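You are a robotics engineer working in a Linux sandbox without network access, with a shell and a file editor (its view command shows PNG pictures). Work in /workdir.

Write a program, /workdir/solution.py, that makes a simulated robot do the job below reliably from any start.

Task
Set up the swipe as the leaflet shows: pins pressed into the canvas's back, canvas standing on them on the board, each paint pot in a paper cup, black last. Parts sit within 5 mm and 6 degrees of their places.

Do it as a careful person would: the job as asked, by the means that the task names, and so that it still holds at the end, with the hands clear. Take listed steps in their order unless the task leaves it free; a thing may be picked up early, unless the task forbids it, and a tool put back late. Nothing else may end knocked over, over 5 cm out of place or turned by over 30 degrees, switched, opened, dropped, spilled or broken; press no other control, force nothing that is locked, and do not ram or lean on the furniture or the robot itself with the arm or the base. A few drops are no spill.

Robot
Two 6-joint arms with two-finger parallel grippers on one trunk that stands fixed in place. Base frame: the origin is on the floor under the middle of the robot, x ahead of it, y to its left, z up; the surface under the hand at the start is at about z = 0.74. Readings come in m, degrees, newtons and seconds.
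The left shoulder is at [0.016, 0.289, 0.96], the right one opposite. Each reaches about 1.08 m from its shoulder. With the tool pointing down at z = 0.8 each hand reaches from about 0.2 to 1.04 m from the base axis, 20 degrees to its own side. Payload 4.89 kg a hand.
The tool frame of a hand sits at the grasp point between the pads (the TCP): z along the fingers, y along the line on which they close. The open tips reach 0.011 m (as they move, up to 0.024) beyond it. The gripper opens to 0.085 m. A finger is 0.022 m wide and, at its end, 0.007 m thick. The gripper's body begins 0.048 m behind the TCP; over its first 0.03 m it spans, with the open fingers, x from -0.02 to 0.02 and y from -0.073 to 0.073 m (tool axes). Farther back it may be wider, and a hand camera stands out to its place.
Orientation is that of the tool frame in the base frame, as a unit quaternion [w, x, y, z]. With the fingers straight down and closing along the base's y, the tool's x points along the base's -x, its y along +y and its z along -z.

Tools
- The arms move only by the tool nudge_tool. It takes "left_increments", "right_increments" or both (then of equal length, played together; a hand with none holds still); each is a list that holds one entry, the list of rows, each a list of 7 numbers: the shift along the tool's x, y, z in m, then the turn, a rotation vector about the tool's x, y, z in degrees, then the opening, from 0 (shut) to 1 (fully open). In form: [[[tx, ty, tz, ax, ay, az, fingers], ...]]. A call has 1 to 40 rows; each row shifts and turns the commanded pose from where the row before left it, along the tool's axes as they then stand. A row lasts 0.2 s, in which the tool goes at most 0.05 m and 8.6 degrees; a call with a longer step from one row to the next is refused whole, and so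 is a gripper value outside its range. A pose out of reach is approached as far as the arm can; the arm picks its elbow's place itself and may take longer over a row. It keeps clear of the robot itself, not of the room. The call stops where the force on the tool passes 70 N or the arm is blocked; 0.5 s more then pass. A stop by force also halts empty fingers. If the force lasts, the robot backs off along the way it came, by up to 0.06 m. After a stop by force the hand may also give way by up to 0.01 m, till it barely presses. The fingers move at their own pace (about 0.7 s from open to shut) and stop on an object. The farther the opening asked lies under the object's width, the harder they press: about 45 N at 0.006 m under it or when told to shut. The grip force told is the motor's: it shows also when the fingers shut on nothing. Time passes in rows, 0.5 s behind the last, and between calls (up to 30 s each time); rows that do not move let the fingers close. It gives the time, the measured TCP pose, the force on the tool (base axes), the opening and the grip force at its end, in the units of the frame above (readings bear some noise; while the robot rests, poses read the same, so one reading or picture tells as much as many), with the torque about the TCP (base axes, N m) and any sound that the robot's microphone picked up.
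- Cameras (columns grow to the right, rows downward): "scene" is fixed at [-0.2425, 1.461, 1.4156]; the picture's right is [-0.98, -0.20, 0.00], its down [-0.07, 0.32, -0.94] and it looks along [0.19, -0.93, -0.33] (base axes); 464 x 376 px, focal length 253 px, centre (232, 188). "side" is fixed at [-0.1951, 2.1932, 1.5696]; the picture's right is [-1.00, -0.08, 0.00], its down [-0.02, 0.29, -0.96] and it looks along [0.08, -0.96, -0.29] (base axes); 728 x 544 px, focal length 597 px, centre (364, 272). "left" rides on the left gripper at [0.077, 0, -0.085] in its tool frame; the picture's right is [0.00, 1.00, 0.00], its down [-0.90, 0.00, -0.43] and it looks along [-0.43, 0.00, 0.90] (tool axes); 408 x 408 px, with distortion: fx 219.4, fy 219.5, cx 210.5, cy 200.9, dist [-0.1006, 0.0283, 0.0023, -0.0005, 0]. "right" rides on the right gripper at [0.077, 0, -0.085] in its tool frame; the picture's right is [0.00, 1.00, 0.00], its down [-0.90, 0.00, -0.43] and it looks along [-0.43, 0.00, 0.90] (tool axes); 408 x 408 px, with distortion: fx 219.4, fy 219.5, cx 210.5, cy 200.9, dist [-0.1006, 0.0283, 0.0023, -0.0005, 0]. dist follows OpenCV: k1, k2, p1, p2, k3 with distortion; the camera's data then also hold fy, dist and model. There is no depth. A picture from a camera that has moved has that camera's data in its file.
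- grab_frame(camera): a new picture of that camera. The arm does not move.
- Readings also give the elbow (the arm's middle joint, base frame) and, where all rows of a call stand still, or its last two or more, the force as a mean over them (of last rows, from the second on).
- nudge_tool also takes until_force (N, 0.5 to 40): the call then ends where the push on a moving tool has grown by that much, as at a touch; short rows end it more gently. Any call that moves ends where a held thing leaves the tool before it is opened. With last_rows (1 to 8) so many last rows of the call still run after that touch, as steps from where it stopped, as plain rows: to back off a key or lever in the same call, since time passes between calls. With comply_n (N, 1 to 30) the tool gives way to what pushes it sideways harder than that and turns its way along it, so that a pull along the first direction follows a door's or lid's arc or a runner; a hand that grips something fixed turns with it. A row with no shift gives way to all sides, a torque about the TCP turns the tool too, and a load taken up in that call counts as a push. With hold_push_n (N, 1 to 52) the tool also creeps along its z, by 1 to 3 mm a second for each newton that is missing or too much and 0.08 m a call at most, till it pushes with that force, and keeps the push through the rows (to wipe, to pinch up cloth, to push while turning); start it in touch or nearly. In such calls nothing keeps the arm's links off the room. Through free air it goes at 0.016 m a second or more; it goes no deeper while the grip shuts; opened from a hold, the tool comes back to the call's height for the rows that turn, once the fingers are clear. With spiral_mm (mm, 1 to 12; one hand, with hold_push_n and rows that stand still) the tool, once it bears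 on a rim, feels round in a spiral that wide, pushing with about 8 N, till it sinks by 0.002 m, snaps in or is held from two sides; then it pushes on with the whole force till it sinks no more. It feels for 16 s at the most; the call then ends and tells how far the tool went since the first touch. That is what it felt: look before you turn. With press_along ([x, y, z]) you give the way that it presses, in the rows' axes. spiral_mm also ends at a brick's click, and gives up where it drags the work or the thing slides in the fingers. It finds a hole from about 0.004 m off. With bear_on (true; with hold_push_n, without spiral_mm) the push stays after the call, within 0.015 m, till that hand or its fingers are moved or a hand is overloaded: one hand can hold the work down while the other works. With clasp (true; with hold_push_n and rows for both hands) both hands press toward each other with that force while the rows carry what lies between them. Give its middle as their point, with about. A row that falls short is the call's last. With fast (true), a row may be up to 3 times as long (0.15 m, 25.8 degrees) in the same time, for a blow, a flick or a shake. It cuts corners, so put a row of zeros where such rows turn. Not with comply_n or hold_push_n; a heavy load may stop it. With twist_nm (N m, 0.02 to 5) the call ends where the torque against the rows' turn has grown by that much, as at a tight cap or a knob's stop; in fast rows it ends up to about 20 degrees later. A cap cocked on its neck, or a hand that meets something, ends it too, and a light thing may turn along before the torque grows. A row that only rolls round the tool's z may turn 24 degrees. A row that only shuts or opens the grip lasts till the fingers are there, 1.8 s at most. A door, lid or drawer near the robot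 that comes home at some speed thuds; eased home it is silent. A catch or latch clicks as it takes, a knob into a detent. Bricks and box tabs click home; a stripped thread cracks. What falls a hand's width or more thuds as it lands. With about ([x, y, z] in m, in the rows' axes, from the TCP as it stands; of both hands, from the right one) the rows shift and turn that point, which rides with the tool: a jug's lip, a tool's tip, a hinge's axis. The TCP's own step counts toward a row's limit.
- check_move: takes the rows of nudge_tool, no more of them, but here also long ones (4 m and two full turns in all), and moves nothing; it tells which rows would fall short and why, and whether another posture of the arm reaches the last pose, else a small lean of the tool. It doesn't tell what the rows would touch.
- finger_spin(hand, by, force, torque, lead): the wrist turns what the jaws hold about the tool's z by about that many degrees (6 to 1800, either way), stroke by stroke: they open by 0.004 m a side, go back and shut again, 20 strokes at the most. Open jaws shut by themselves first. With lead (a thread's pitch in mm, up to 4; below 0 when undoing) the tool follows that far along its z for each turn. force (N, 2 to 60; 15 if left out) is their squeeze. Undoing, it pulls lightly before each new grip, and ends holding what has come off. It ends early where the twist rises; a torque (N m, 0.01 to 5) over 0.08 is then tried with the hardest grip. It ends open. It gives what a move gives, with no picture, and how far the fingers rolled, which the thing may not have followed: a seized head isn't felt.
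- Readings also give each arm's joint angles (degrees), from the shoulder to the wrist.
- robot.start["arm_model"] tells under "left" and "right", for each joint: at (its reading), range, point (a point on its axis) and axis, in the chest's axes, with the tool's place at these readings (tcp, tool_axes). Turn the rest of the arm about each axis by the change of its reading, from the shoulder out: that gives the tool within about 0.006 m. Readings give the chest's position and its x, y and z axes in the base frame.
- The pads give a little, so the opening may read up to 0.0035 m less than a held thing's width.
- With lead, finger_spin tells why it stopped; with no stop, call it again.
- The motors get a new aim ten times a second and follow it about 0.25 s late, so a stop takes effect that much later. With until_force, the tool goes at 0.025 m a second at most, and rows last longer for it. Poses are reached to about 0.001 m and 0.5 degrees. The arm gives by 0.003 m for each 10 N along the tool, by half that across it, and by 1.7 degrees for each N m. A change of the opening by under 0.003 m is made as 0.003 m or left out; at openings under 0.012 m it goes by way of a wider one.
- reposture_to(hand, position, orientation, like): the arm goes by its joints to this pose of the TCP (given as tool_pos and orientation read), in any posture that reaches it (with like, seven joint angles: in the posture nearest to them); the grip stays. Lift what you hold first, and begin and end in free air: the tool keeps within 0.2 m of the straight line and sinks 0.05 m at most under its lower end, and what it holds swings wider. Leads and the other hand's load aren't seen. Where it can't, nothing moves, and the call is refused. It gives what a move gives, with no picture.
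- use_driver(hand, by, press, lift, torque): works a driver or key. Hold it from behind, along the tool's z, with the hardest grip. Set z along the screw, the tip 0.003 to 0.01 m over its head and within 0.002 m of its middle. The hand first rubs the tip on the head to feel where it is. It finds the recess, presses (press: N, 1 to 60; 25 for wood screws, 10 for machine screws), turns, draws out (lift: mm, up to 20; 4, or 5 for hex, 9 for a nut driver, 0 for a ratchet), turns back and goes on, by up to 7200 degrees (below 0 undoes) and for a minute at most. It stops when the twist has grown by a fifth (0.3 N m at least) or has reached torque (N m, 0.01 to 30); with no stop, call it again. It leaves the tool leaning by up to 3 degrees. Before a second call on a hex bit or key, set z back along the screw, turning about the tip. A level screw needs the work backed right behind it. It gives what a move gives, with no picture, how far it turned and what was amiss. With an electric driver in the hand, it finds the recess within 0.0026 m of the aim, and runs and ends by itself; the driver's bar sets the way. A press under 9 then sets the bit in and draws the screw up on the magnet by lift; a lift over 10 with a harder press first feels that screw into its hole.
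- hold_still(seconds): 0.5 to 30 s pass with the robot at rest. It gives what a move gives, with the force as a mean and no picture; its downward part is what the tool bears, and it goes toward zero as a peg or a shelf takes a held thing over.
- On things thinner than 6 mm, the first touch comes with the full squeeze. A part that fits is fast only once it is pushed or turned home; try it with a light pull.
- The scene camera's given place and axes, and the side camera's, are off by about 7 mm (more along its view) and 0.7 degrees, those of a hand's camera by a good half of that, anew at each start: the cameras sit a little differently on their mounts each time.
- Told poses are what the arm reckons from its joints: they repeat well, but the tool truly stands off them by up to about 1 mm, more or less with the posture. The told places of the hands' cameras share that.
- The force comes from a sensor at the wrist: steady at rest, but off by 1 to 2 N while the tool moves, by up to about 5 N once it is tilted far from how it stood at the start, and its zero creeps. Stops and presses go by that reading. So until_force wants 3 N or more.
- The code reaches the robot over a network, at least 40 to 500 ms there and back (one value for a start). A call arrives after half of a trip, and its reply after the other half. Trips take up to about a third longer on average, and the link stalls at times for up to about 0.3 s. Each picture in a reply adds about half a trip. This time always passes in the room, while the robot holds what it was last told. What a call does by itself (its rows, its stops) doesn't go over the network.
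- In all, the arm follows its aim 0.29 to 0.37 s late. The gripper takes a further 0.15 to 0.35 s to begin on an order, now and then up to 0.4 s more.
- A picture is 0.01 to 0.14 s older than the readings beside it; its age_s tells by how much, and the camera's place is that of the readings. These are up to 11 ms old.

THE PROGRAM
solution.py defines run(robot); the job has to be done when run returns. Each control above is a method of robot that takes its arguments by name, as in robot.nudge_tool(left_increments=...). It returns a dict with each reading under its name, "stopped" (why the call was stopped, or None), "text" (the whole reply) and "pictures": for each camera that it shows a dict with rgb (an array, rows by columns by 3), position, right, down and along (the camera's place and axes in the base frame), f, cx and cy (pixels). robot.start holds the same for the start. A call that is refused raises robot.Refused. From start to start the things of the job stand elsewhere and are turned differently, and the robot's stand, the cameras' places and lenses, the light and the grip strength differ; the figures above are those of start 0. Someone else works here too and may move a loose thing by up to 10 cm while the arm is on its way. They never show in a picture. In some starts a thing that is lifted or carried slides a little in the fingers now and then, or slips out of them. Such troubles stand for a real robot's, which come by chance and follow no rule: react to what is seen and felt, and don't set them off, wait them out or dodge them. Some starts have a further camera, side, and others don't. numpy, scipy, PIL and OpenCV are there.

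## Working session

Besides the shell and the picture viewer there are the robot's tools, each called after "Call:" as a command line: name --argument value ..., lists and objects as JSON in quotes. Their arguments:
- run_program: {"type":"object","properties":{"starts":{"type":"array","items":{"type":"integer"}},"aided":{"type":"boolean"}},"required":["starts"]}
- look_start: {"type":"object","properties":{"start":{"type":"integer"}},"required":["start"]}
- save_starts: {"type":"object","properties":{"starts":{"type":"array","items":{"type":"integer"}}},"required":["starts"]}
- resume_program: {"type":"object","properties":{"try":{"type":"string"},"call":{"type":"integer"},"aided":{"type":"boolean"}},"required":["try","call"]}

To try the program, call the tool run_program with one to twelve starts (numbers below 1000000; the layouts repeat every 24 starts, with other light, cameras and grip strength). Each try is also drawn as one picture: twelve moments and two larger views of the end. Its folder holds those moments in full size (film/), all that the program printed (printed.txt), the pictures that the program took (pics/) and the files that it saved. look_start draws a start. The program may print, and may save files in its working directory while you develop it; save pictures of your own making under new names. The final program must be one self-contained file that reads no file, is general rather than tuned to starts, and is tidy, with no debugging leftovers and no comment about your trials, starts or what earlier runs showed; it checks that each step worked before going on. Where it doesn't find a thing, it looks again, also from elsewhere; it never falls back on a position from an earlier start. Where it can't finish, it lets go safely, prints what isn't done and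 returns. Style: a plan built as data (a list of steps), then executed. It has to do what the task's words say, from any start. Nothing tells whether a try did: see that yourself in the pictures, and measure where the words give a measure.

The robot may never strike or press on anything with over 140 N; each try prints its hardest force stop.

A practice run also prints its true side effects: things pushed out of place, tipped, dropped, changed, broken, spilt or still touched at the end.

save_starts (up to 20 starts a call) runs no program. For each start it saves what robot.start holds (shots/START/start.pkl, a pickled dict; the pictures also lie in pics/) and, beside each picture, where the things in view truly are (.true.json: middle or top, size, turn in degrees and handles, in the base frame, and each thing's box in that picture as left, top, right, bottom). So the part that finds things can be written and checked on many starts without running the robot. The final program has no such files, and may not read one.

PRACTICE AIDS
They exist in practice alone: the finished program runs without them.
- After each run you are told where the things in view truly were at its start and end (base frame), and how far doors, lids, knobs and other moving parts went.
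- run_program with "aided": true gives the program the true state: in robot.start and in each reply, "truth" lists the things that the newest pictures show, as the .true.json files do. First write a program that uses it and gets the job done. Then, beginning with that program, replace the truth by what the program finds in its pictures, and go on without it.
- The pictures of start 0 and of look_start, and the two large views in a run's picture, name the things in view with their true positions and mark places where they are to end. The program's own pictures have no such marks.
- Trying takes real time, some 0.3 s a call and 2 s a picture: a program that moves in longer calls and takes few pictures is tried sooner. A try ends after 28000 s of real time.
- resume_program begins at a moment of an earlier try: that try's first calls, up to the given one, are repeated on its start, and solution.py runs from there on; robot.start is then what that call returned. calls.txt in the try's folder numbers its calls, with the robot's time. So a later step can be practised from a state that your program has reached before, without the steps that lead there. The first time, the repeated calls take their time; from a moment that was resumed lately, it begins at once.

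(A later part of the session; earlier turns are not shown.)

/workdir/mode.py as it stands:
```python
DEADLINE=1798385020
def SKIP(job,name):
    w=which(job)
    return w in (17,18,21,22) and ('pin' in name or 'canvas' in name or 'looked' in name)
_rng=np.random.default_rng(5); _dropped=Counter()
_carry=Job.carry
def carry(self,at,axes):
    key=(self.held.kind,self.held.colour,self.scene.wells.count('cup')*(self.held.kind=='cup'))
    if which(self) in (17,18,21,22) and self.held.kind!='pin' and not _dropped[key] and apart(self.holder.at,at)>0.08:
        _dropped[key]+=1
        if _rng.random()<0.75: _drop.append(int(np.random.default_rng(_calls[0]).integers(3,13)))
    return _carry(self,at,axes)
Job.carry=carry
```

Call:
run_program --starts '[17,18,21,22,20,2,16]' --aided true

```text
start 17: the program ran to its end; ended at 266 s after 109 calls; force stops 0; side effects: none; picture: runs/021_start17/film.png
truly, at the start (base frame, m): narrow canvas middle [0.793, 0.322, 0.751], turned 7.0 degrees; small paper cup middle [0.643, -0.173, 0.768], turned -2.0 degrees; green paint pot middle [0.946, -0.189, 0.778], turned -152.0 degrees; small paper cup middle [0.666, -0.278, 0.768], turned -11.0 degrees; magenta paint pot middle [1.112, -0.276, 0.778], turned -163.0 degrees; small paper cup middle [0.705, -0.364, 0.768], turned -24.0 degrees; teal paint pot middle [0.849, -0.203, 0.778], turned 0.0 degrees; small paper cup middle [0.74, -0.179, 0.768], turned -18.0 degrees; violet paint pot middle [0.801, -0.376, 0.778], turned -160.0 degrees; small paper cup middle [0.747, -0.263, 0.768], turned -2.0 degrees; black paint pot middle [0.863, -0.284, 0.778], turned 0.0 degrees; blue push pin middle [0.97, 0.46, 0.752], turned 140.0 degrees; blue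 push pin middle [0.944, 0.193, 0.752], turned 107.0 degrees; blue push pin middle [0.903, 0.433, 0.752], turned 21.0 degrees; pin block middle [0.797, 0.45, 0.75], turned -90.0 degrees; pouring board middle [0.796, 0.06, 0.757], turned -90.0 degrees
truly, at the end (base frame, m): narrow canvas middle [0.793, 0.322, 0.751], turned 7.0 degrees; small paper cup middle [0.862, 0.122, 0.789], turned -120.0 degrees; green paint pot middle [0.946, -0.189, 0.778], turned -152.0 degrees; small paper cup middle [0.864, 0.196, 0.78], turned -2.0 degrees; magenta paint pot middle [1.112, -0.276, 0.778], turned -163.0 degrees; small paper cup middle [0.705, -0.364, 0.768], turned -24.0 degrees; teal paint pot middle [0.849, -0.203, 0.778], turned 0.0 degrees; small paper cup middle [0.74, -0.179, 0.768], turned -18.0 degrees; violet paint pot middle [0.801, -0.376, 0.778], turned -160.0 degrees; small paper cup middle [0.747, -0.263, 0.768], turned -2.0 degrees; black paint pot middle [0.863, -0.284, 0.778], turned 0.0 degrees; blue push pin middle [0.97, 0.46, 0.752], turned 140.0 degrees; blue push pin middle [0.944, 0.193, 0.752], turned 107.0 degrees; blue push pin middle [0.903, 0.433, 0.752], turned 21.0 degrees; pouring board middle [0.796, 0.06, 0.757], turned -90.0 degrees; leaflet middle [1.103, 0.025, 0.873], turned -91.0 degrees
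Not done:

start 18: the program ran to its end; ended at 390 s after 145 calls; force stops 0; side effects: none; picture: runs/021_start18/film.png
truly, at the start (base frame, m): narrow canvas middle [0.872, 0.206, 0.751], turned -2.0 degrees; small paper cup middle [0.701, -0.299, 0.768], turned -19.0 degrees; green paint pot middle [1.0, -0.296, 0.778], turned 81.0 degrees; small paper cup middle [0.717, -0.379, 0.768], turned 2.0 degrees; magenta paint pot middle [1.126, -0.409, 0.778], turned -26.0 degrees; small paper cup middle [0.73, -0.503, 0.768], turned 1.0 degrees; teal paint pot middle [0.91, -0.274, 0.778], turned -3.0 degrees; small paper cup middle [0.786, -0.264, 0.768], turned 3.0 degrees; violet paint pot middle [0.847, -0.534, 0.778], turned -139.0 degrees; small paper cup middle [0.796, -0.384, 0.768], turned 9.0 degrees; black paint pot middle [0.905, -0.357, 0.778], turned -5.0 degrees; blue push pin middle [0.696, 0.397, 0.752], turned 157.0 degrees; blue push pin middle [0.919, 0.401, 0.752], turned 40.0 degrees; blue push pin middle [0.858, 0.304, 0.752], turned 42.0 degrees; blue push pin middle [1.068, 0.301, 0.752], turned 53.0 degrees
truly, at the end (base frame, m): narrow canvas middle [0.872, 0.206, 0.751], turned -2.0 degrees; small paper cup middle [0.919, -0.036, 0.787], turned 122.0 degrees; green paint pot middle [1.0, -0.296, 0.778], turned 81.0 degrees; small paper cup middle [0.914, 0.096, 0.78], turned 72.0 degrees; magenta paint pot middle [1.126, -0.409, 0.778], turned -26.0 degrees; small paper cup middle [0.773, -0.482, 0.763], turned -55.0 degrees; teal paint pot middle [0.91, -0.274, 0.778], turned -3.0 degrees; small paper cup middle [0.747, -0.321, 0.768], turned -2.0 degrees; violet paint pot middle [0.847, -0.534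, 0.778], turned -139.0 degrees; small paper cup middle [0.915, 0.028, 0.78], turned 7.0 degrees; black paint pot middle [0.905, -0.357, 0.778], turned -5.0 degrees; blue push pin middle [0.696, 0.397, 0.752], turned 157.0 degrees; blue push pin middle [0.919, 0.401, 0.752], turned 40.0 degrees; blue push pin middle [1.068, 0.301, 0.752], turned 53.0 degrees; pouring board middle [0.845, -0.04, 0.757], turned -90.0 degrees; leaflet middle [1.192, -0.106, 0.873], turned -95.0 degrees
solution.py:875: RuntimeWarning: invalid value encountered in divide
  votes = -(self.read(self.edges, points, shifts) * np.conj(along) / along).real
Not done:

start 21: the program ran to its end; ended at 285 s after 120 calls; force stops 0; side effects: none; picture: runs/021_start21/film.png
truly, at the start (base frame, m): narrow canvas middle [0.784, 0.27, 0.751], turned 1.0 degrees; small paper cup middle [0.679, -0.243, 0.768], turned 13.0 degrees; green paint pot middle [0.957, -0.244, 0.778], turned 85.0 degrees; small paper cup middle [0.665, -0.322, 0.768], turned 7.0 degrees; magenta paint pot middle [1.031, -0.373, 0.778], turned 122.0 degrees; small paper cup middle [0.821, -0.448, 0.768], turned -1.0 degrees; teal paint pot middle [0.865, -0.236, 0.778], turned -130.0 degrees; small paper cup middle [0.77, -0.227, 0.768], turned 16.0 degrees; violet paint pot middle [0.907, -0.502, 0.778], turned -180.0 degrees; small paper cup middle [0.768, -0.313, 0.768], turned 15.0 degrees; black paint pot middle [0.854, -0.353, 0.778], turned -20.0 degrees; blue push pin middle [0.729, 0.49, 0.752], turned 167.0 degrees; blue push pin middle [0.63, 0.096, 0.752], turned 130.0 degrees; blue push pin middle [0.843, 0.351, 0.752], turned -116.0 degrees; blue push pin middle [0.893,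 0.51, 0.752], turned 157.0 degrees
truly, at the end (base frame, m): narrow canvas middle [0.784, 0.27, 0.751], turned 1.0 degrees; small paper cup middle [0.679, -0.243, 0.768], turned 13.0 degrees; green paint pot middle [0.957, -0.244, 0.778], turned 85.0 degrees; small paper cup middle [0.664, -0.321, 0.768], turned 10.0 degrees; magenta paint pot middle [1.031, -0.373, 0.778], turned 122.0 degrees; small paper cup middle [0.863, 0.146, 0.78], turned 10.0 degrees; teal paint pot middle [0.865, -0.236, 0.778], turned -130.0 degrees; small paper cup middle [0.866, 0.072, 0.787], turned 156.0 degrees; violet paint pot middle [0.907, -0.502, 0.778], turned -180.0 degrees; small paper cup middle [0.768, -0.313, 0.768], turned 15.0 degrees; black paint pot middle [0.854, -0.353, 0.778], turned -20.0 degrees; blue push pin middle [0.729, 0.49, 0.752], turned 167.0 degrees; blue push pin middle [0.63, 0.096, 0.752], turned 130.0 degrees; blue push pin middle [0.843, 0.351, 0.752], turned -116.0 degrees; blue push pin middle [0.893, 0.51, 0.752], turned 157.0 degrees; pouring board middle [0.796, 0.01, 0.757], turned -90.0 degrees
Not done:

start 22: the program ran to its end; ended at 827 s after 317 calls; force stops 0; side effects: none; picture: runs/021_start22/film.png
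truly, at the start (base frame, m): narrow canvas middle [0.832, 0.236, 0.751], turned -6.0 degrees; small paper cup middle [0.674, -0.269, 0.768], turned 28.0 degrees; green paint pot middle [0.96, -0.277, 0.778], turned 28.0 degrees; small paper cup middle [0.659, -0.387, 0.768], turned 2.0 degrees; magenta paint pot middle [1.092, -0.376, 0.778], turned 21.0 degrees; small paper cup middle [0.722, -0.466, 0.768], turned -4.0 degrees; teal paint pot middle [0.854, -0.297, 0.778], turned -170.0 degrees; small paper cup middle [0.769, -0.269, 0.768], turned -15.0 degrees; violet paint pot middle [0.7, -0.55, 0.778], turned 64.0 degrees; small paper cup middle [0.769, -0.365, 0.768], turned -19.0 degrees; black paint pot middle [0.866, -0.39, 0.778], turned -21.0 degrees; blue push pin middle [0.637, 0.024, 0.752], turned -143.0 degrees; blue push pin middle [0.952, 0.019, 0.752], turned 171.0 degrees; blue push pin middle [0.979, 0.127, 0.752], turned 144.0 degrees; pouring board middle [0.796, -0.04, 0.757], turned -90.0 degrees; pin block middle [0.812, 0.389, 0.75], turned -67.0 degrees
truly, at the end (base frame, m): narrow canvas middle [0.836, 0.235, 0.751], turned -6.0 degrees; small paper cup middle [0.866, 0.096, 0.779], turned 89.0 degrees; green paint pot middle [0.865, 0.095, 0.795], turned 77.0 degrees; small paper cup middle [0.866, -0.108, 0.779], turned 93.0 degrees; magenta paint pot middle [0.865, 0.028, 0.795], turned 172.0 degrees; small paper cup middle [0.865, -0.039, 0.779], turned 17.0 degrees; teal paint pot middle [0.865, -0.04, 0.795], turned -17.0 degrees; small paper cup middle [0.866, 0.028, 0.779], turned 99.0 degrees; violet paint pot middle [0.865, -0.108, 0.795], turned 19.0 degrees; small paper cup middle [0.865, -0.176, 0.779], turned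 -7.0 degrees; black paint pot middle [0.865, -0.177, 0.795], turned 39.0 degrees; blue push pin middle [0.952, 0.019, 0.752], turned 171.0 degrees; blue push pin middle [0.979, 0.127, 0.752], turned 144.0 degrees
The swipe is set up.

start 20: the program ran to its end; ended at 368 s after 137 calls; force stops 0; side effects: none; picture: runs/021_start20/film.png
truly, at the start (base frame, m): narrow canvas middle [0.843, 0.265, 0.751], turned 0.0 degrees; small paper cup middle [0.718, -0.22, 0.768], turned 13.0 degrees; green paint pot middle [1.008, -0.157, 0.778], turned 15.0 degrees; small paper cup middle [0.728, -0.323, 0.768], turned 27.0 degrees; magenta paint pot middle [0.928, -0.439, 0.778], turned 133.0 degrees; small paper cup middle [0.821, -0.422, 0.768], turned -17.0 degrees; teal paint pot middle [0.965, -0.246, 0.778], turned 7.0 degrees; small paper cup middle [0.845, -0.249, 0.768], turned -3.0 degrees; violet paint pot middle [0.738, -0.489, 0.778], turned -96.0 degrees; small paper cup middle [0.82, -0.334, 0.768], turned 16.0 degrees; black paint pot middle [0.958, -0.348, 0.778], turned 3.0 degrees; blue push pin middle [0.814, 0.361, 0.77], turned -76.0 degrees; blue push pin middle [0.755, 0.495, 0.752], turned -147.0 degrees; blue push pin middle [1.078, 0.267, 0.752], turned 85.0 degrees; blue push pin middle [1.074, 0.389, 0.752], turned 171.0 degrees; pin block middle [0.855, 0.387, 0.75], turned -90.0 degrees
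truly, at the end (base frame, m): narrow canvas middle [0.845, 0.265, 0.751], turned 1.0 degrees; small paper cup middle [0.718, -0.22, 0.768], turned 13.0 degrees; green paint pot middle [1.008, -0.157, 0.778], turned 15.0 degrees; small paper cup middle [0.728, -0.323, 0.768], turned 27.0 degrees; magenta paint pot middle [0.928, -0.439, 0.778], turned 133.0 degrees; small paper cup middle [0.821, -0.422, 0.768], turned -17.0 degrees; teal paint pot middle [0.965, -0.246, 0.778], turned 7.0 degrees; small paper cup middle [0.845, -0.249, 0.768], turned -3.0 degrees; violet paint pot middle [0.738, -0.489, 0.778], turned -96.0 degrees; small paper cup middle [0.82, -0.334, 0.768], turned 16.0 degrees; black paint pot middle [0.958, -0.348, 0.778], turned 3.0 degrees; blue push pin middle [0.814, 0.339, 0.752], turned 26.0 degrees; blue push pin middle [0.983, 0.23, 0.771], turned 161.0 degrees; blue push pin middle [0.983, 0.303, 0.771], turned -169.0 degrees; blue push pin middle [0.707, 0.227, 0.771], turned 45.0 degrees; pin block middle [0.855, 0.387, 0.75], turned -90.0 degrees
Not done:

start 2: the program ran to its end; ended at 973 s after 353 calls; force stops 0; side effects: none; picture: runs/021_start2/film.png
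truly, at the start (base frame, m): narrow canvas middle [0.802, 0.235, 0.751], turned 0.0 degrees; small paper cup middle [0.649, -0.286, 0.768], turned 14.0 degrees; green paint pot middle [0.971, -0.292, 0.778], turned 2.0 degrees; small paper cup middle [0.677, -0.368, 0.768], turned 9.0 degrees; magenta paint pot middle [1.055, -0.337, 0.778], turned -151.0 degrees; small paper cup middle [0.717, -0.503, 0.768], turned -9.0 degrees; teal paint pot middle [0.855, -0.278, 0.778], turned -2.0 degrees; small paper cup middle [0.645, -0.182, 0.768], turned -3.0 degrees; violet paint pot middle [0.901, -0.565, 0.778], turned 131.0 degrees; small paper cup middle [0.772, -0.328, 0.768], turned 22.0 degrees; black paint pot middle [0.86, -0.425, 0.778], turned -19.0 degrees; blue push pin middle [0.739, 0.43, 0.752], turned -113.0 degrees; blue push pin middle [0.627, 0.335, 0.752], turned 118.0 degrees; blue push pin middle [0.989, 0.435, 0.752], turned 69.0 degrees; blue push pin middle [1.071, 0.353, 0.752], turned 24.0 degrees; pin block middle [0.797, 0.35, 0.75], turned -90.0 degrees
truly, at the end (base frame, m): narrow canvas middle [0.752, -0.04, 0.794], turned 90.0 degrees; small paper cup middle [0.864, 0.095, 0.779], turned 102.0 degrees; green paint pot middle [0.864, 0.095, 0.798], turned 31.0 degrees; small paper cup middle [0.865, -0.108, 0.779], turned -80.0 degrees; magenta paint pot middle [0.865, 0.028, 0.795], turned -101.0 degrees; small paper cup middle [0.865, -0.176, 0.779], turned -49.0 degrees; teal paint pot middle [0.865, -0.041, 0.795], turned 28.0 degrees; small paper cup middle [0.865, -0.04, 0.779], turned -133.0 degrees; violet paint pot middle [0.865, -0.108, 0.795], turned -159.0 degrees; small paper cup middle [0.864, 0.028, 0.779],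 turned -137.0 degrees; black paint pot middle [0.865, -0.177, 0.795], turned 37.0 degrees; blue push pin middle [0.715, -0.178, 0.774], turned 58.0 degrees; blue push pin middle [0.789, 0.098, 0.774], turned -127.0 degrees; blue push pin middle [0.715, 0.099, 0.774], turned -117.0 degrees; blue push pin middle [0.789, -0.179, 0.774], turned -95.0 degrees
The swipe is set up.

start 16: the program ran to its end; ended at 673 s after 255 calls; force stops 0; side effects: none; picture: runs/021_start16/film.png
truly, at the start (base frame, m): narrow canvas middle [0.836, 0.288, 0.751], turned 5.0 degrees; small paper cup middle [0.693, -0.246, 0.768], turned -4.0 degrees; green paint pot middle [1.066, -0.198, 0.778], turned 7.0 degrees; small paper cup middle [0.705, -0.324, 0.768], turned 9.0 degrees; magenta paint pot middle [1.037, -0.288, 0.778], turned 72.0 degrees; small paper cup middle [0.725, -0.451, 0.768], turned 15.0 degrees; teal paint pot middle [0.942, -0.216, 0.778], turned -7.0 degrees; small paper cup middle [0.844, -0.229, 0.768], turned 5.0 degrees; violet paint pot middle [0.844, -0.431, 0.778], turned 151.0 degrees; small paper cup middle [0.834, -0.304, 0.768], turned -9.0 degrees; black paint pot middle [0.932, -0.369, 0.778], turned 5.0 degrees; blue push pin middle [0.687, 0.045, 0.752], turned 165.0 degrees; blue push pin middle [0.716, 0.422, 0.752], turned 135.0 degrees; blue push pin middle [0.825, 0.482, 0.752], turned 81.0 degrees; blue push pin middle [0.972, 0.474, 0.752], turned -109.0 degrees; pin block middle [0.847, 0.4, 0.75], turned -90.0 degrees
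truly, at the end (base frame, m): narrow canvas middle [0.801, 0.01, 0.794], turned 90.0 degrees; small paper cup middle [0.693, -0.246, 0.768], turned -9.0 degrees; green paint pot middle [1.066, -0.198, 0.778], turned 7.0 degrees; small paper cup middle [0.912, 0.072, 0.789], turned 152.0 degrees; magenta paint pot middle [1.037, -0.288, 0.778], turned 72.0 degrees; small paper cup middle [0.748, -0.387, 0.768], turned 3.0 degrees; teal paint pot middle [0.942, -0.216, 0.778], turned -7.0 degrees; small paper cup middle [0.844, -0.228, 0.768], turned 5.0 degrees; violet paint pot middle [0.844, -0.431, 0.778], turned 151.0 degrees; small paper cup middle [0.915, 0.146, 0.78], turned 140.0 degrees; black paint pot middle [0.932, -0.369, 0.778], turned 5.0 degrees; blue push pin middle [0.763, 0.148, 0.774], turned -93.0 degrees; blue push pin middle [0.837, 0.149, 0.774], turned -100.0 degrees; blue push pin middle [0.764, -0.129, 0.774], turned -99.0 degrees; blue push pin middle [0.838, -0.128, 0.774], turned 148.0 degrees; pouring board middle [0.846, 0.01, 0.757], turned -90.0 degrees
Not done:
```

```bash
cd /workdir && wc -l src/*.py debug.py mode.py && cat src/g_steps.py
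```

```text
   145 src/a_geometry.py
   193 src/b_arms.py
   292 src/c_vision.py
   289 src/d_things.py
   173 src/e_scene.py
   153 src/f_planner.py
   633 src/g_steps.py
    43 src/h_plan.py
    78 debug.py
    13 mode.py
  2012 total

# ---------------------------------------------------------------- the work

RESTS = {"left": np.array([0.5, 0.55, 1.05]), "right": np.array([0.5, -0.55, 1.05])}
# Where the cameras search: points of the table, with the hand's yaw and lean.
VANTAGES = [(0.78, 0.15, 0, 6), (0.8, 0.38, 0, 6), (0.98, 0.3, 0, 20), (0.98, 0.0, 0, 20), (0.72, 0.3, 0, -6), (0.72, 0.0, 0, -6),
            (0.85, 0.5, -60, 10), (0.85, 0.2, 60, 10), (0.85, 0.2, -70, 10)]
NEAR_VIEWS = [(-50, 0), (60, 0), (0, -8), (-100, 0)]
TUNING_VIEWS = [(0.3, 0, 0), (0.3, 85, -5), (0.3, -85, -5), (0.28, 0, 28)]
HOVER = 0.04
HANDOVER = np.array([0.745, 0.0, TABLE + 0.125])
TURNOVER = np.array([0.7, 0.0, TABLE + 0.25])
CANVAS_TILT, CANVAS_BITE = 6.0, 0.02


class Job:
    def __init__(self, robot):
        self.left, self.right = self.hands = Hand(robot, "left"), Hand(robot, "right")
        self.scene = Scene()
        self.tuned = []
        self.holder = self.held = self.grasp = None
        self.lost, self.wary = [], False
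        self.vantages, self.angles = itertools.cycle(VANTAGES), itertools.cycle(NEAR_VIEWS)
        self.canvas_grip = {}
        self.slid = self.canvas_placed = self.reviewed = False

    # ------------------------------------------------------------ getting about

    def rest(self, hand):
        if np.linalg.norm(hand.at - RESTS[hand.side]) > 0.02:
            hand.travel(RESTS[hand.side], facing(0), OVERHEAD)

    def use(self, hand):
        """Gives a hand the table to itself."""
        self.rest(self.right if hand is self.left else self.left)
        return hand

    def hand_near(self, point):
        """The hand to look at a point with: the one that is out already, unless the point lies far on the other side."""
        out = max(self.hands, key=lambda hand: np.linalg.norm(hand.at - RESTS[hand.side]))
        other = self.right if out is self.left else self.left
        return self.use(self.holder or (out if point[1] * MIRROR[out.side][1] > -0.2 else other))

    def move_over(self, hand, at, axes):
        """Travels to a pose, just high enough to pass over all that stands near the way."""
        prisms = self.scene.prisms()
        way = at_height(np.linspace(hand.at, at, 12), TABLE)
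        tops = [prism[6] for prism in prisms if clearance(way, prism[None]).min() < 0.16]
        upright = self.held is not None and self.held.kind != "pin" and self.in_hand().upright
        hand.travel(at, axes, max([TABLE + 0.02, *tops]) + 0.018, upright)

    def overlook(self, hand, target, distance, yaw=0.0, lean=0.0):
        if not len(hand.load):
            hand.opening = FULL_GAP
        return hand.peer(at_height(target, TABLE), distance, yaw, lean)

    def search(self, hand, take_in, found):
        """Looks where something was lost, then over a hand's side of the table from one place after the other, till all is found."""
        side = MIRROR[hand.side][1]
        while self.lost:
            around = self.lost.pop()
            for distance, yaw in ((0.34, 0), (0.42, 50 * side)):
                if not found():
                    take_in(self.overlook(self.hand_near(around), around, distance, yaw, 4), around)
        for x, y, yaw, lean in VANTAGES:
            if not found():
                x, y, yaw, lean = next(self.vantages) if self.wary else (x, y, yaw, lean)
                around = np.array([x, self.scene.board[1] / 2 + side * (y + 0.1 * (side < 0))])
                take_in(self.overlook(self.use(hand), around, 0.42, side * yaw, lean), around)

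    def take_in_left(self, view, around):
        self.scene.note_canvas_and_pins(view, around, 0.36)
        self.scene.note_block(view, around, 0.25)

    def take_in_right(self, view, around):
        scene = self.scene
        scene.note_cups_and_pots(view, around, 0.36)
        if self.wary and (scene.missing("cup") or scene.missing("pot")):
            scene.note_rack(view)
            scene.note_cups_and_pots(view, around, 0.36, list(filter(scene.missing, ("cup", "pot"))))

    def inspect(self, thing):
        """A thing as a near look shows it, with its neighbours brought up to date; where a grasp has missed, the look is from a new side."""
        hand, scene = self.hand_near(thing.at), self.scene
        missed = any(apart(miss.at, thing.middle) < 0.05 for miss in scene.misses)
        for yaw, lean in (next(self.angles) if missed else (0, 4), next(self.angles)):
            view = self.overlook(hand, thing.middle, 0.22 + thing.at[2] - TABLE, yaw * MIRROR[hand.side][1], lean)
            if thing.kind == "pin":
                found = scene.note_canvas_and_pins(view, thing.at, 0)[0]
                scene.note_block(view, thing.at, 0.2)
            else:
                fallen = thing.lying or scene.ground(thing.at) > TABLE
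                found = scene.note_cups_and_pots(view, thing.middle, 0.14, [thing.kind] * int(fallen))
                if scene.ground(thing.at) == RACK_TOP and thing.upright and scene.note_rack(view):
                    found = scene.stock(thing.kind, thing.colour)
            alike = [new for new in found if new in scene.stock(thing.kind, thing.colour) and apart(new.middle, thing.middle) < 0.03]
            if alike:
                return min(alike, key=lambda new: apart(new.middle, thing.middle))
        scene.loose = scene.without(thing).loose
        self.lost.append(thing.middle)
        raise Trouble(f"the {thing.kind} is no longer where it was")

    # ------------------------------------------------------------ getting ready

    def tune_camera(self, hand):
        """Finds the board, and from several views of it how the hand's camera sits on its mount."""
        scene = self.scene
        self.use(hand)
        for y in (0.0, 0.3, -0.3):
            if scene.board is None:
                seen = see_board(self.overlook(hand, [0.82, y], 0.45, 0, 6), [0.82, y], 0.4)
                scene.board = seen and seen[0]
        if scene.board is None:
            raise Trouble("the board is not found")
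        sightings = []
        for distance, yaw, lean in TUNING_VIEWS:
            middle = placed(scene.board, [0, 0.04])
            view = self.overlook(hand, middle, distance, yaw, lean)
            seen = see_board(view, middle, 0.24)
            if seen:
                scene.board = seen[0]
                sightings.append((view, seen[1]))
        if len(sightings) < 3:
            scene.board = None
            raise Trouble("the board was seen too seldom")
        mount, frame, error = tune_mount(sightings, scene.board)
        note("   mount", hand.side, mount, frame, error)
        if error > 0.6:
            raise Trouble("the views of the board disagree")
        hand.mount[:], scene.board = mount, frame
        scene.note_rack(sightings[0][0])
        self.tuned.append(hand)

    def find_board(self, hand):
        """Looks for the board again; what is on it goes along."""
        scene = self.scene
        for yaw, lean in ((0, 6), (40, 15), (-40, 15)):
            middle = placed(scene.board, [0, 0.07])
            view = self.overlook(hand, middle, 0.4, yaw, lean)
            if scene.confirm_board(view):
                return
            filled = see_pots(view, SEATED["pot"], middle, 0.3) + see_cups(view, SEATED["cup"], middle, 0.3)
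            seen = see_board(view, middle, 0.3, filled)
            if seen:
                scene.board = seen[0]
                if scene.standing is not None:
                    scene.standing = scene.board.copy()
                return
        raise Trouble("the board is not found")

    # ------------------------------------------------------------ small things

    def in_hand(self):
        """The held thing in the base frame."""
        at, axes = self.holder.measured()
        return Thing(self.held.kind, at + axes @ self.held.at, axes @ self.held.axis, self.held.colour, self.held.score)

    def grasp_now(self):
        return Grasp(self.holder, self.grasp.style, *self.holder.measured(), 0.0)

    def hold(self, thing):
        at, axes = self.holder.measured()
        self.held = Thing(thing.kind, (thing.at - at) @ axes, thing.axis @ axes, thing.colour, thing.score)
        self.holder.load = self.held.rings().reshape(-1, 3)

    def gripping(self):
        """Whether the fingers' readings speak for a thing between them; a cup is too soft to tell."""
        hand, style = self.holder, self.grasp.style
        return self.held.kind == "cup" or hand.gap > min(style.closing + 0.001, style.width - 0.004) and hand.squeeze > 5

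    def forget_held(self):
        self.holder.load = np.zeros((0, 3))
        self.holder = self.held = None

    def check_hold(self):
        """Sees how the held thing sits in the fingers now, and gives the picture."""
        hand, thing = self.holder, self.in_hand()
        view = hand.look()
        seen = see_held(view, thing)
        note("   tight", (seen.at - thing.at) @ view.tool_axes * 1000, round(seen.score, 2), hand.squeeze)
        if not self.gripping() or thing.kind == "cup" and seen.score < 0.8 and hand.squeeze < 0.3:
            truth_note(view, thing, None)
            self.forget_held()
            self.lost.append(thing.middle)
            raise Trouble(f"the {thing.kind} has slipped out")
        self.slid = seen.score < (0.4 if thing.kind == "pin" else 0.7)
        if self.slid:
            other = see_held(view, thing, self.grasp.style.station)
            note("   loose", (other.at - thing.at) @ view.tool_axes * 1000, turn_of(turn_onto(thing.axis, other.axis)) @ view.tool_axes, round(other.score, 2))
            seen = other if other.score > max(0.7, seen.score + 0.15) else seen
        truth_note(view, thing, seen)
        if seen.score > 0.55:
            self.hold(seen)
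        return view

    def carry(self, at, axes):
        """Takes the held thing to a pose of the tool, and gives the picture from there."""
        for _ in range(3):
            try:
                self.move_over(self.holder, at, axes)
                view = self.check_hold()
                self.scene.misses = [miss for miss in self.scene.misses if miss is not self.grasp]
                return view
            except Slip:
                self.check_hold()
        raise Trouble(f"the {self.held.kind} doesn't stay in the fingers")

    def pick(self, thing, grasp):
        hand, style = self.use(grasp.hand), grasp.style
        self.scene.misses.append(grasp)
        hand.opening = style.opening
        self.move_over(hand, grasp.at + UP * HOVER, grasp.axes)
        exact = thing.refit(hand.look(), leeway([0.002, 0.002, 0], [0, 0, 5]), 0.004)
        note("   hover", thing.kind, (exact.at - thing.at) * 1000, angle_between(exact.axis, thing.axis), round(exact.score, 2))
        if exact.score < (0.5 if thing.upright else 0.35):
            raise Trouble(f"the {thing.kind} is no longer where it was")
        turn = turn_onto(thing.axis, exact.axis)
        at, axes = exact.at + turn @ (grasp.at - thing.at), turn @ grasp.axes
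        hand.arrive(at + UP * HOVER, axes, 0.001)
        if hand.feel(-UP * HOVER, 5) and hand.measured()[0][2] > at[2] + 0.002:
            raise Trouble(f"the fingers met something on their way to the {thing.kind}")
        hand.fingers(style.closing)
        across = axes[:, 1] @ exact.axis
        if thing.lying and abs(across) < 0.5:
            exact = centred(thing.kind, exact.middle, unit(exact.axis - axes[:, 1] * across), thing.colour)
        self.holder, self.grasp = hand, grasp
        self.hold(exact)
        if not self.gripping():
            self.forget_held()
            hand.fingers(style.opening)
            raise Trouble(f"the fingers missed the {thing.kind}")
        self.scene.loose.remove(thing)

    def placing(self, goal):
        """The tool pose that brings the held thing to a goal."""
        hand = self.holder
        places, axes, costs, ways = placings(self.scene, self.grasp_now(), self.in_hand(), goal)
        costs += np.abs(wrap(np.arange(len(costs)) * 10.0)) / (50 if apart(hand.at, goal.at) < 0.06 else 400)
        costs += 5 * np.maximum(1 - ways @ goal.axis, 0) ** 0.5
        if not np.isfinite(costs.min()):
            raise Trouble(f"there is no room to put the {goal.kind} down")
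        return places[costs.argmin()], axes[costs.argmin()]

    def let_go(self):
        """Opens the fingers and lifts them clear."""
        hand = self.holder
        hand.fingers(min(max(hand.gap, 2 * OUTLINES[self.held.kind][0, 1]) + 0.011, FULL_GAP))
        self.forget_held()
        hand.shift(UP * HOVER, 0.012)

    def lay_down(self, goal):
        """Leaves the held thing on the table."""
        hand = self.holder
        at, axes = self.placing(goal)
        self.carry(at + UP * 0.025, axes)
        at, axes = self.placing(goal)
        hand.arrive(at + UP * 0.02, axes, 0.002)
        hand.feel(UP * (at[2] - hand.measured()[0][2] - (0.002 if goal.kind == "cup" else 0.008)), 4, 0.003)
        left = self.in_hand()
        self.scene.loose.append(centred(goal.kind, at_height(left.middle, goal.middle[2]), goal.axis, left.colour))
        self.let_go()
        return self.scene.loose[-1]

    def make_room(self, place, reach, things):
        """Takes one of some loose things that is near another, or near a goal, to a free spot."""
        near = [other for other in things if other is not place and apart(other.middle, place.middle) < reach]
        for other in sorted(near, key=lambda other: apart(other.middle, place.middle)):
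            if way_station(self.scene, self.hands, other, place, onward=False):
                other = self.inspect(other)
                station = way_station(self.scene, self.hands, other, place, onward=False)
                if station:
                    note("   room", other.kind, other.colour, other.at, station[2].at)
                    self.pick(other, station[1])
                    return self.lay_down(station[2])
        return None

    def fetch(self, goal):
        """Picks up a thing for a goal so that it can go there, moving it or its neighbours to a better place first if it has to."""
        scene = self.scene
        self.make_room(goal, 0.045, [thing for thing in scene.loose if scene.ground(thing.middle) > TABLE])
        if not scene.stock(goal.kind, goal.colour):
            raise Trouble(f"no {goal.kind} for it is found")
        thing = min(scene.stock(goal.kind, goal.colour),
                    key=lambda thing: getattr(direct_grasp(scene, self.hands, thing, goal), "cost", 20) - 5 * thing.score
                    + 3 * sum(apart(miss.at, thing.middle) < 0.05 for miss in scene.misses))
        for _ in range(5):
            thing = self.inspect(thing)
            grasp = direct_grasp(scene, self.hands, thing, goal)
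< truncated lines 301-343 >
...       self.fetch(scene.home("pin", k))
        hand, (at, axes) = self.holder, self.aim_pin(k)
        hand.arrive(at + UP * 0.003, axes)
        snapped = hand.press_in(26)
        depth, scene.holes[k] = at[2] - hand.at[2], "unknown"
        note("   pressed", snapped, (hand.at - at) * 1000, hand.reply["time_s"], hand.reply["stopped"])
        if not snapped and (depth < PIN_LENGTH - PIN_BODY or apart(hand.at, at) > 0.004):
            hand.shift(UP * (max(depth, 0) + 0.012), 0.005)
            raise Trouble("the pin doesn't go in")
        self.let_go()

    def aim_pin(self, k):
        """Gives the tool's pose in which the held pin's needle is at the mouth of a hole."""
        scene = self.scene
        for _ in range(4):
            goal = scene.home("pin", k)
            at, axes = self.placing(goal)
            view = self.carry(at + UP * (PIN_LENGTH - PIN_BODY + 0.012), axes)
            pin, hole = self.in_hand(), see_hole(view, goal.at, 0.008)
            note("   hole", hole, goal.at)
            if self.slid:
                raise Trouble("the pin has slid in the fingers")
            if hole is None:
                self.look_at_holes(self.holder)
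                if scene.holes[k] != "empty":
                    raise Trouble("the hole isn't free")
            elif angle_between(pin.axis, -UP) < 4:
                return view.tool_at + hole - (pin.at + pin.axis * PIN_LENGTH), view.tool_axes
        raise Trouble("the pin can't be aimed at its hole")

    # ------------------------------------------------------------ canvas

    def hold_canvas(self, hand, at, axes):
        """Notes where the canvas is in a hand; its z points out of its back."""
        tool_at, tool_axes = hand.measured()
        self.canvas_grip[hand] = (at - tool_at) @ tool_axes, tool_axes.T @ axes
        corners = np.vstack([lattice(*[[-1, 1]] * 3) * CANVAS_BOX, at_height(HOLES, CANVAS_BOX[2] + PIN_BODY)])
        hand.load = self.canvas_grip[hand][0] + corners @ self.canvas_grip[hand][1].T

    def release_canvas(self, hand, gap):
        hand.fingers(gap)
        del self.canvas_grip[hand]
        hand.load = np.zeros((0, 3))

    def canvas_pose(self, hand):
        if hand.gap < hand.opening + 0.004:
            self.release_canvas(hand, 0.05)
            raise Trouble("the canvas has slipped out")
        (at, axes), (offset, turn) = hand.measured(), self.canvas_grip[hand]
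        return at + axes @ offset, axes @ turn

    def tool_for_canvas(self, hand, at, axes):
        offset, turn = self.canvas_grip[hand]
        return at - axes @ turn.T @ offset, axes @ turn.T

    def grip_canvas(self, hand, width, at, axes):
        hand.fingers(width - 0.012)
        if abs(hand.gap - width + 0.002) > 0.003:
            hand.fingers(width + 0.025)
            raise Trouble("the fingers missed the canvas")
        self.hold_canvas(hand, at, axes)

    def lift_canvas(self):
        """The left hand takes the canvas by a long bar and holds it out with that bar on the far side."""
        hand, scene = self.use(self.left), self.scene
        frame, style, options = scene.lying, Style(0, 0.005, CANVAS_BAR + 0.015, 0, CANVAS_BAR), []
        middle = at_height(frame, TABLE + CANVAS_BOX[2])
        for bar, half, lean in itertools.product((-1, 1), (0, 180), (-20, -10, 0, 10, 20)):
            axes, turn = facing(frame[2] + half, lean), rot("z", -90 * bar - frame[2])
            at = grip_place(Thing("bar", at_height(placed(frame, [0, bar * (CANVAS_HALF[1] - CANVAS_BAR / 2)]), CANVAS_BACK - 0.006), UP), style, axes)
            out = HANDOVER + turn @ (at - middle), turn @ axes
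            cost = pose_costs(scene.prisms(), hand, at[None], axes[None], style.opening, 0.1)[0]
            cost += pose_costs(scene.prisms(), hand, out[0][None], out[1][None], style.opening, HOVER)[0] + abs(lean) / 20
            options.append((cost, at, axes, out))
        cost, at, axes, out = min(options, key=lambda option: option[0])
        if not np.isfinite(cost):
            raise Trouble("there is no way to take the canvas")
        hand.opening = style.opening
        self.move_over(hand, at + UP * 0.06, axes)
        seen, share = fit_slab(hand.look(), CANVAS_BOX, frame, CANVAS_BACK, 0.003)
        note("   canvas hover", seen - frame, share, cost)
        if share < 0.45 or apart(seen, frame) > 0.004:
            raise Trouble("the canvas is no longer where it was")
        hand.arrive(at + UP * 0.025, axes, 0.001)
        if hand.feel(-UP * 0.025, 5) and hand.measured()[0][2] > at[2] + 0.002:
            raise Trouble("the fingers met something on their way to the canvas")
        self.grip_canvas(hand, CANVAS_BAR, middle, rot("z", frame[2]))
        scene.lying = None
        hand.shift(UP * 0.02, 0.01)
        hand.travel(*out, HANDOVER[2] - CANVAS_BOX[2] - 0.005, upright=True)

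    def edge_grip(self, at, axes, roll):
        """The right hand's pose on the near long edge of the canvas."""
        ahead = axes[:, 1] * np.sign(axes[0, 1])
        normal = axes[:, 2] * np.sign(axes[2, 2]) * roll
        return at + ahead * (CANVAS_BITE - CANVAS_HALF[1] - tip_reach(CANVAS_THICK)), np.column_stack([np.cross(normal, ahead), normal, ahead])

    def grip_edge(self, at, axes, roll):
        """The right hand, from just before the canvas's near edge, slides onto it and shuts."""
        hand, (grip, level) = self.right, self.edge_grip(at, axes, roll)
        ahead = heading(bearing(level[:, 2])) * 0.04
        hand.go(grip - ahead, level)
        hand.arrive(grip - ahead, level, 0.0015)
        if hand.feel(ahead, 5):
            hand.shift(-ahead)
            raise Trouble("the fingers met the canvas's edge")
        self.grip_canvas(hand, CANVAS_THICK, at, axes)

    def hand_canvas_over(self):
        left, right = self.left, self.right
        at, axes = self.canvas_pose(left)
        grip, level = self.edge_grip(at, axes, 1)
        right.opening = 0.055
        if apart(right.at, grip) > 0.15:
            right.travel(grip + [-0.09, -0.22, 0.1], level, OVERHEAD)
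        right.go(grip + [-0.09, 0, 0.05], level)
        seen = fit_box(right.look(), CANVAS_BOX, at, axes, leeway([0.004, 0.002, 0.004], [1, 6, 1], axes), 0.012)
        note("   handover", (seen[0] - at) * 1000, turn_of(seen[1] @ axes.T), seen[2])
        self.grip_edge(*(seen[:2] if seen[2] > 0.5 else (at, axes)), 1)
        self.release_canvas(left, CANVAS_BAR + 0.015)
        left.shift(UP * 0.07, 0.02)
        left.travel(RESTS["left"], facing(0), left.at[2] - 0.03)

    def retake_canvas(self):
        """The right hand takes the canvas that stands on its pins."""
        hand, (at, axes) = self.use(self.right), self.canvas_on_toes(self.scene.standing, rot("x", 180))
        grip, level = self.edge_grip(at, axes, -1)
        hand.opening = 0.05
        self.move_over(hand, grip - heading(bearing(level[:, 2])) * 0.05, level)
        self.grip_edge(at, axes, -1)
        self.scene.standing = None
        hand.shift(UP * 0.015, 0.01)

    def turn_canvas_over(self):
        rolls = [(TURNOVER, facing(0, 90) @ rot("z", roll)) for roll in (90, 45, 0, -45, -90)]
        self.right.follow([rolls[0], None, *rolls[1:]])

    def canvas_on_toes(self, frame, like):
        """The canvas's pose in a frame on the board, face up and tipped forward onto its far pins, the way round that is like some axes."""
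        toe = np.array([0, HOLES[-1, 1] + OUTLINES["pin"][0, 1], -CANVAS_BOX[2] - PIN_BODY])
        tipped = rot("z", frame[2]) @ rot("x", -CANVAS_TILT)
        at = at_height(placed(frame, toe[:2]), SPOT_FLOOR) - tipped @ toe
        return at, max((tipped @ rot(axis, 180) for axis in "xy"), key=lambda flipped: np.trace(flipped.T @ like))

    def tool_over_spots(self):
        return self.tool_for_canvas(self.right, *self.canvas_on_toes(self.scene.board, self.canvas_pose(self.right)[1]))

    def watch_board(self, yaw=0.0):
        if not self.canvas_grip:
            self.use(self.left)
        return self.overlook(self.left, placed(self.scene.board, [0, 0.02]), 0.38, yaw, 4)

    def set_canvas_down(self):
        hand, scene = self.right, self.scene
        at, axes = self.tool_over_spots()
        hand.follow([(at_height(at, max(hand.at[2], at[2] + 0.015)), axes), None, (at + UP * 0.015, axes)], 0.03)
        for _ in range(4):
            view = self.watch_board()
            if not scene.confirm_board(view):
                hand.shift(UP * 0.04)
                self.find_board(self.left)
                view = self.watch_board()
            at, axes = self.canvas_pose(hand)
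            seen = fit_box(view, CANVAS_BOX, at, axes, leeway([0.006, 0.006, 0.0007], [0.5, 0.5, 4], axes), 0.015)
            note("   canvas in hand", (seen[0] - at) * 1000, turn_of(seen[1] @ axes.T), seen[2])
            if seen[2] < 0.5:
                raise Trouble("the canvas is not seen in the fingers")
            self.hold_canvas(hand, *seen[:2])
            at, axes = self.tool_over_spots()
            moved = apart(hand.measured()[0], at) + 0.15 * np.radians(np.linalg.norm(turn_of(axes @ hand.measured()[1].T)))
            hand.arrive(at + UP * 0.012, axes)
            if moved < 0.006:
                break
        hand.feel(-UP * 0.018, 4, 0.002)
        note("   canvas down", (hand.measured()[0] - at) * 1000)
        self.release_canvas(hand, 0.05)
        scene.standing = scene.board.copy()
        hand.shift(-heading(bearing(axes[:, 2])) * 0.05, 0.01)
        hand.shift(UP * 0.1)

    def look_at_canvas(self):
        """Sees where the canvas is, unless a hand holds it."""
        scene = self.scene
        self.canvas_placed = False
        if self.canvas_grip or scene.standing is None:
            return self.look_at_holes()
        for yaw in (0, -50):
            view = self.watch_board(yaw)
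            if not scene.confirm_board(view):
                self.find_board(self.left)
            frame, share = fit_slab(view, CANVAS_BOX, scene.standing, CANVAS_FACE, 0.01)
            note("   standing", frame, scene.board, share)
            if share < 0.55:
                frame = see_slab(view, "pale", CANVAS_BOX, CANVAS_FACE, scene.standing, 0.15)
            if frame is not None:
                scene.standing = np.array([*frame[:2], scene.board[2] + wrap(frame[2] - scene.board[2], 180)])
                self.canvas_placed = apart(placed(scene.standing, HOLES), placed(scene.board, HOLES)).max() < 0.004
                return
        scene.standing = None
        raise Trouble("the canvas is not seen on the board")

    def stand_canvas(self):
        scene = self.scene
        if not self.canvas_grip and scene.standing is not None:
            self.retake_canvas()
        if not self.canvas_grip:
            self.search(self.left, self.take_in_left, lambda: scene.lying is not None)
            if scene.lying is None:
                raise Trouble("the canvas is not found")
            self.lift_canvas()
        if self.left in self.canvas_grip:
            self.hand_canvas_over()
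        if self.canvas_pose(self.right)[1][2, 2] > 0:
            self.turn_canvas_over()
        self.set_canvas_down()

    # ------------------------------------------------------------ cups and pots

    def look_at_well(self, k):
        """Looks at the rack till it is plain what a well holds."""
        scene = self.scene
        for yaw, lean in ((0, 8), (50, 8), (-50, 8)):
            well = scene.home("cup", k).at
            hand = self.hand_near(well)
            view = self.overlook(hand, well, 0.3, yaw, lean)
            if k in scene.note_rack(view):
                scene.note_cups_and_pots(view, well, 0.2)
                return
            if not scene.confirm_board(view):
                self.find_board(hand)
        raise Trouble("it can't be seen what the well holds")

    def fill_well(self, kind, k):
        """Puts a cup into a well, or the pot that the leaflet shows into the cup there."""
        scene, before = self.scene, "empty" if kind == "cup" else "cup"
        if scene.wells[k] == before:
            self.search(self.right, self.take_in_right, lambda: not scene.missing("cup") and not scene.missing("pot"))
        if scene.wells[k] != before:
            return
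        self.reviewed = False
        self.fetch(scene.home(kind, k))
        hand, trusted = self.holder, False
        for _ in range(4):
            at, axes = self.placing(scene.home(kind, k))
            view = self.carry(at + UP * RISES[kind], axes)
            if not scene.confirm_board(view) and not trusted and angle_between(view.pose()[1][:, 2], -UP) < 50:
                self.find_board(hand)
                trusted = True
            elif angle_between(self.in_hand().axis, -UP) < 5:
                at, axes = self.placing(scene.home(kind, k))
                hand.arrive(at + UP * 0.065, axes, 0.001)
                hand.feel(-UP * (0.067 if kind == "cup" else 0.075), 4)
                note("   down", (hand.measured()[0] - at) * 1000)
                if hand.measured()[0][2] < at[2] + 0.005:
                    scene.wells[k] = "unknown"
                    return self.let_go()
        raise Trouble(f"the {kind} doesn't go into its place")

    # ------------------------------------------------------------ at the end, and after a trouble

    def review(self):
        """Looks the whole set-up over once more."""
        self.use(self.left)
        self.look_at_canvas()
        unseen = set(range(len(WELLS))) - set(self.scene.note_rack(self.overlook(self.left, self.scene.home("cup", 2).at, 0.36, 0, 8)))
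        for k in unseen:
            self.look_at_well(k)
        self.reviewed = True

    def put_aside(self):
        """Leaves the held thing in a free place, as it rests best, or else as it is held."""
        hand, thing = self.holder, self.in_hand()
        spots = free_spots(self.scene, thing, thing.at)
        for spot in spots:
            options = leavings(self.scene, self.grasp_now(), thing, spot)
            if options:
                return self.lay_down(min(options, key=lambda option: option[0])[1])
        self.carry(spots[0] + UP * 0.1, hand.axes)
        hand.feel(-UP * 0.1, 4)
        self.lost.append(spots[0])
        return self.let_go()

    def recover(self):
        """Leaves the hands clear of the table, and empty but for the canvas."""
        self.wary = True
        for _ in range(3):
            try:
                if self.held:
                    self.check_hold()
                    self.put_aside()
                for hand in self.hands:
                    if hand not in self.canvas_grip and hand.at[2] < OVERHEAD:
                        hand.shift(UP * HOVER, 0.015)
                return
            except Trouble as trouble:
                print(f"Getting clear: {trouble}")

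    def clear_hands(self):
        for hand in self.hands:
            self.rest(hand)

    def hands_clear(self):
        return all(np.linalg.norm(hand.at - RESTS[hand.side]) < 0.02 for hand in self.hands)
```

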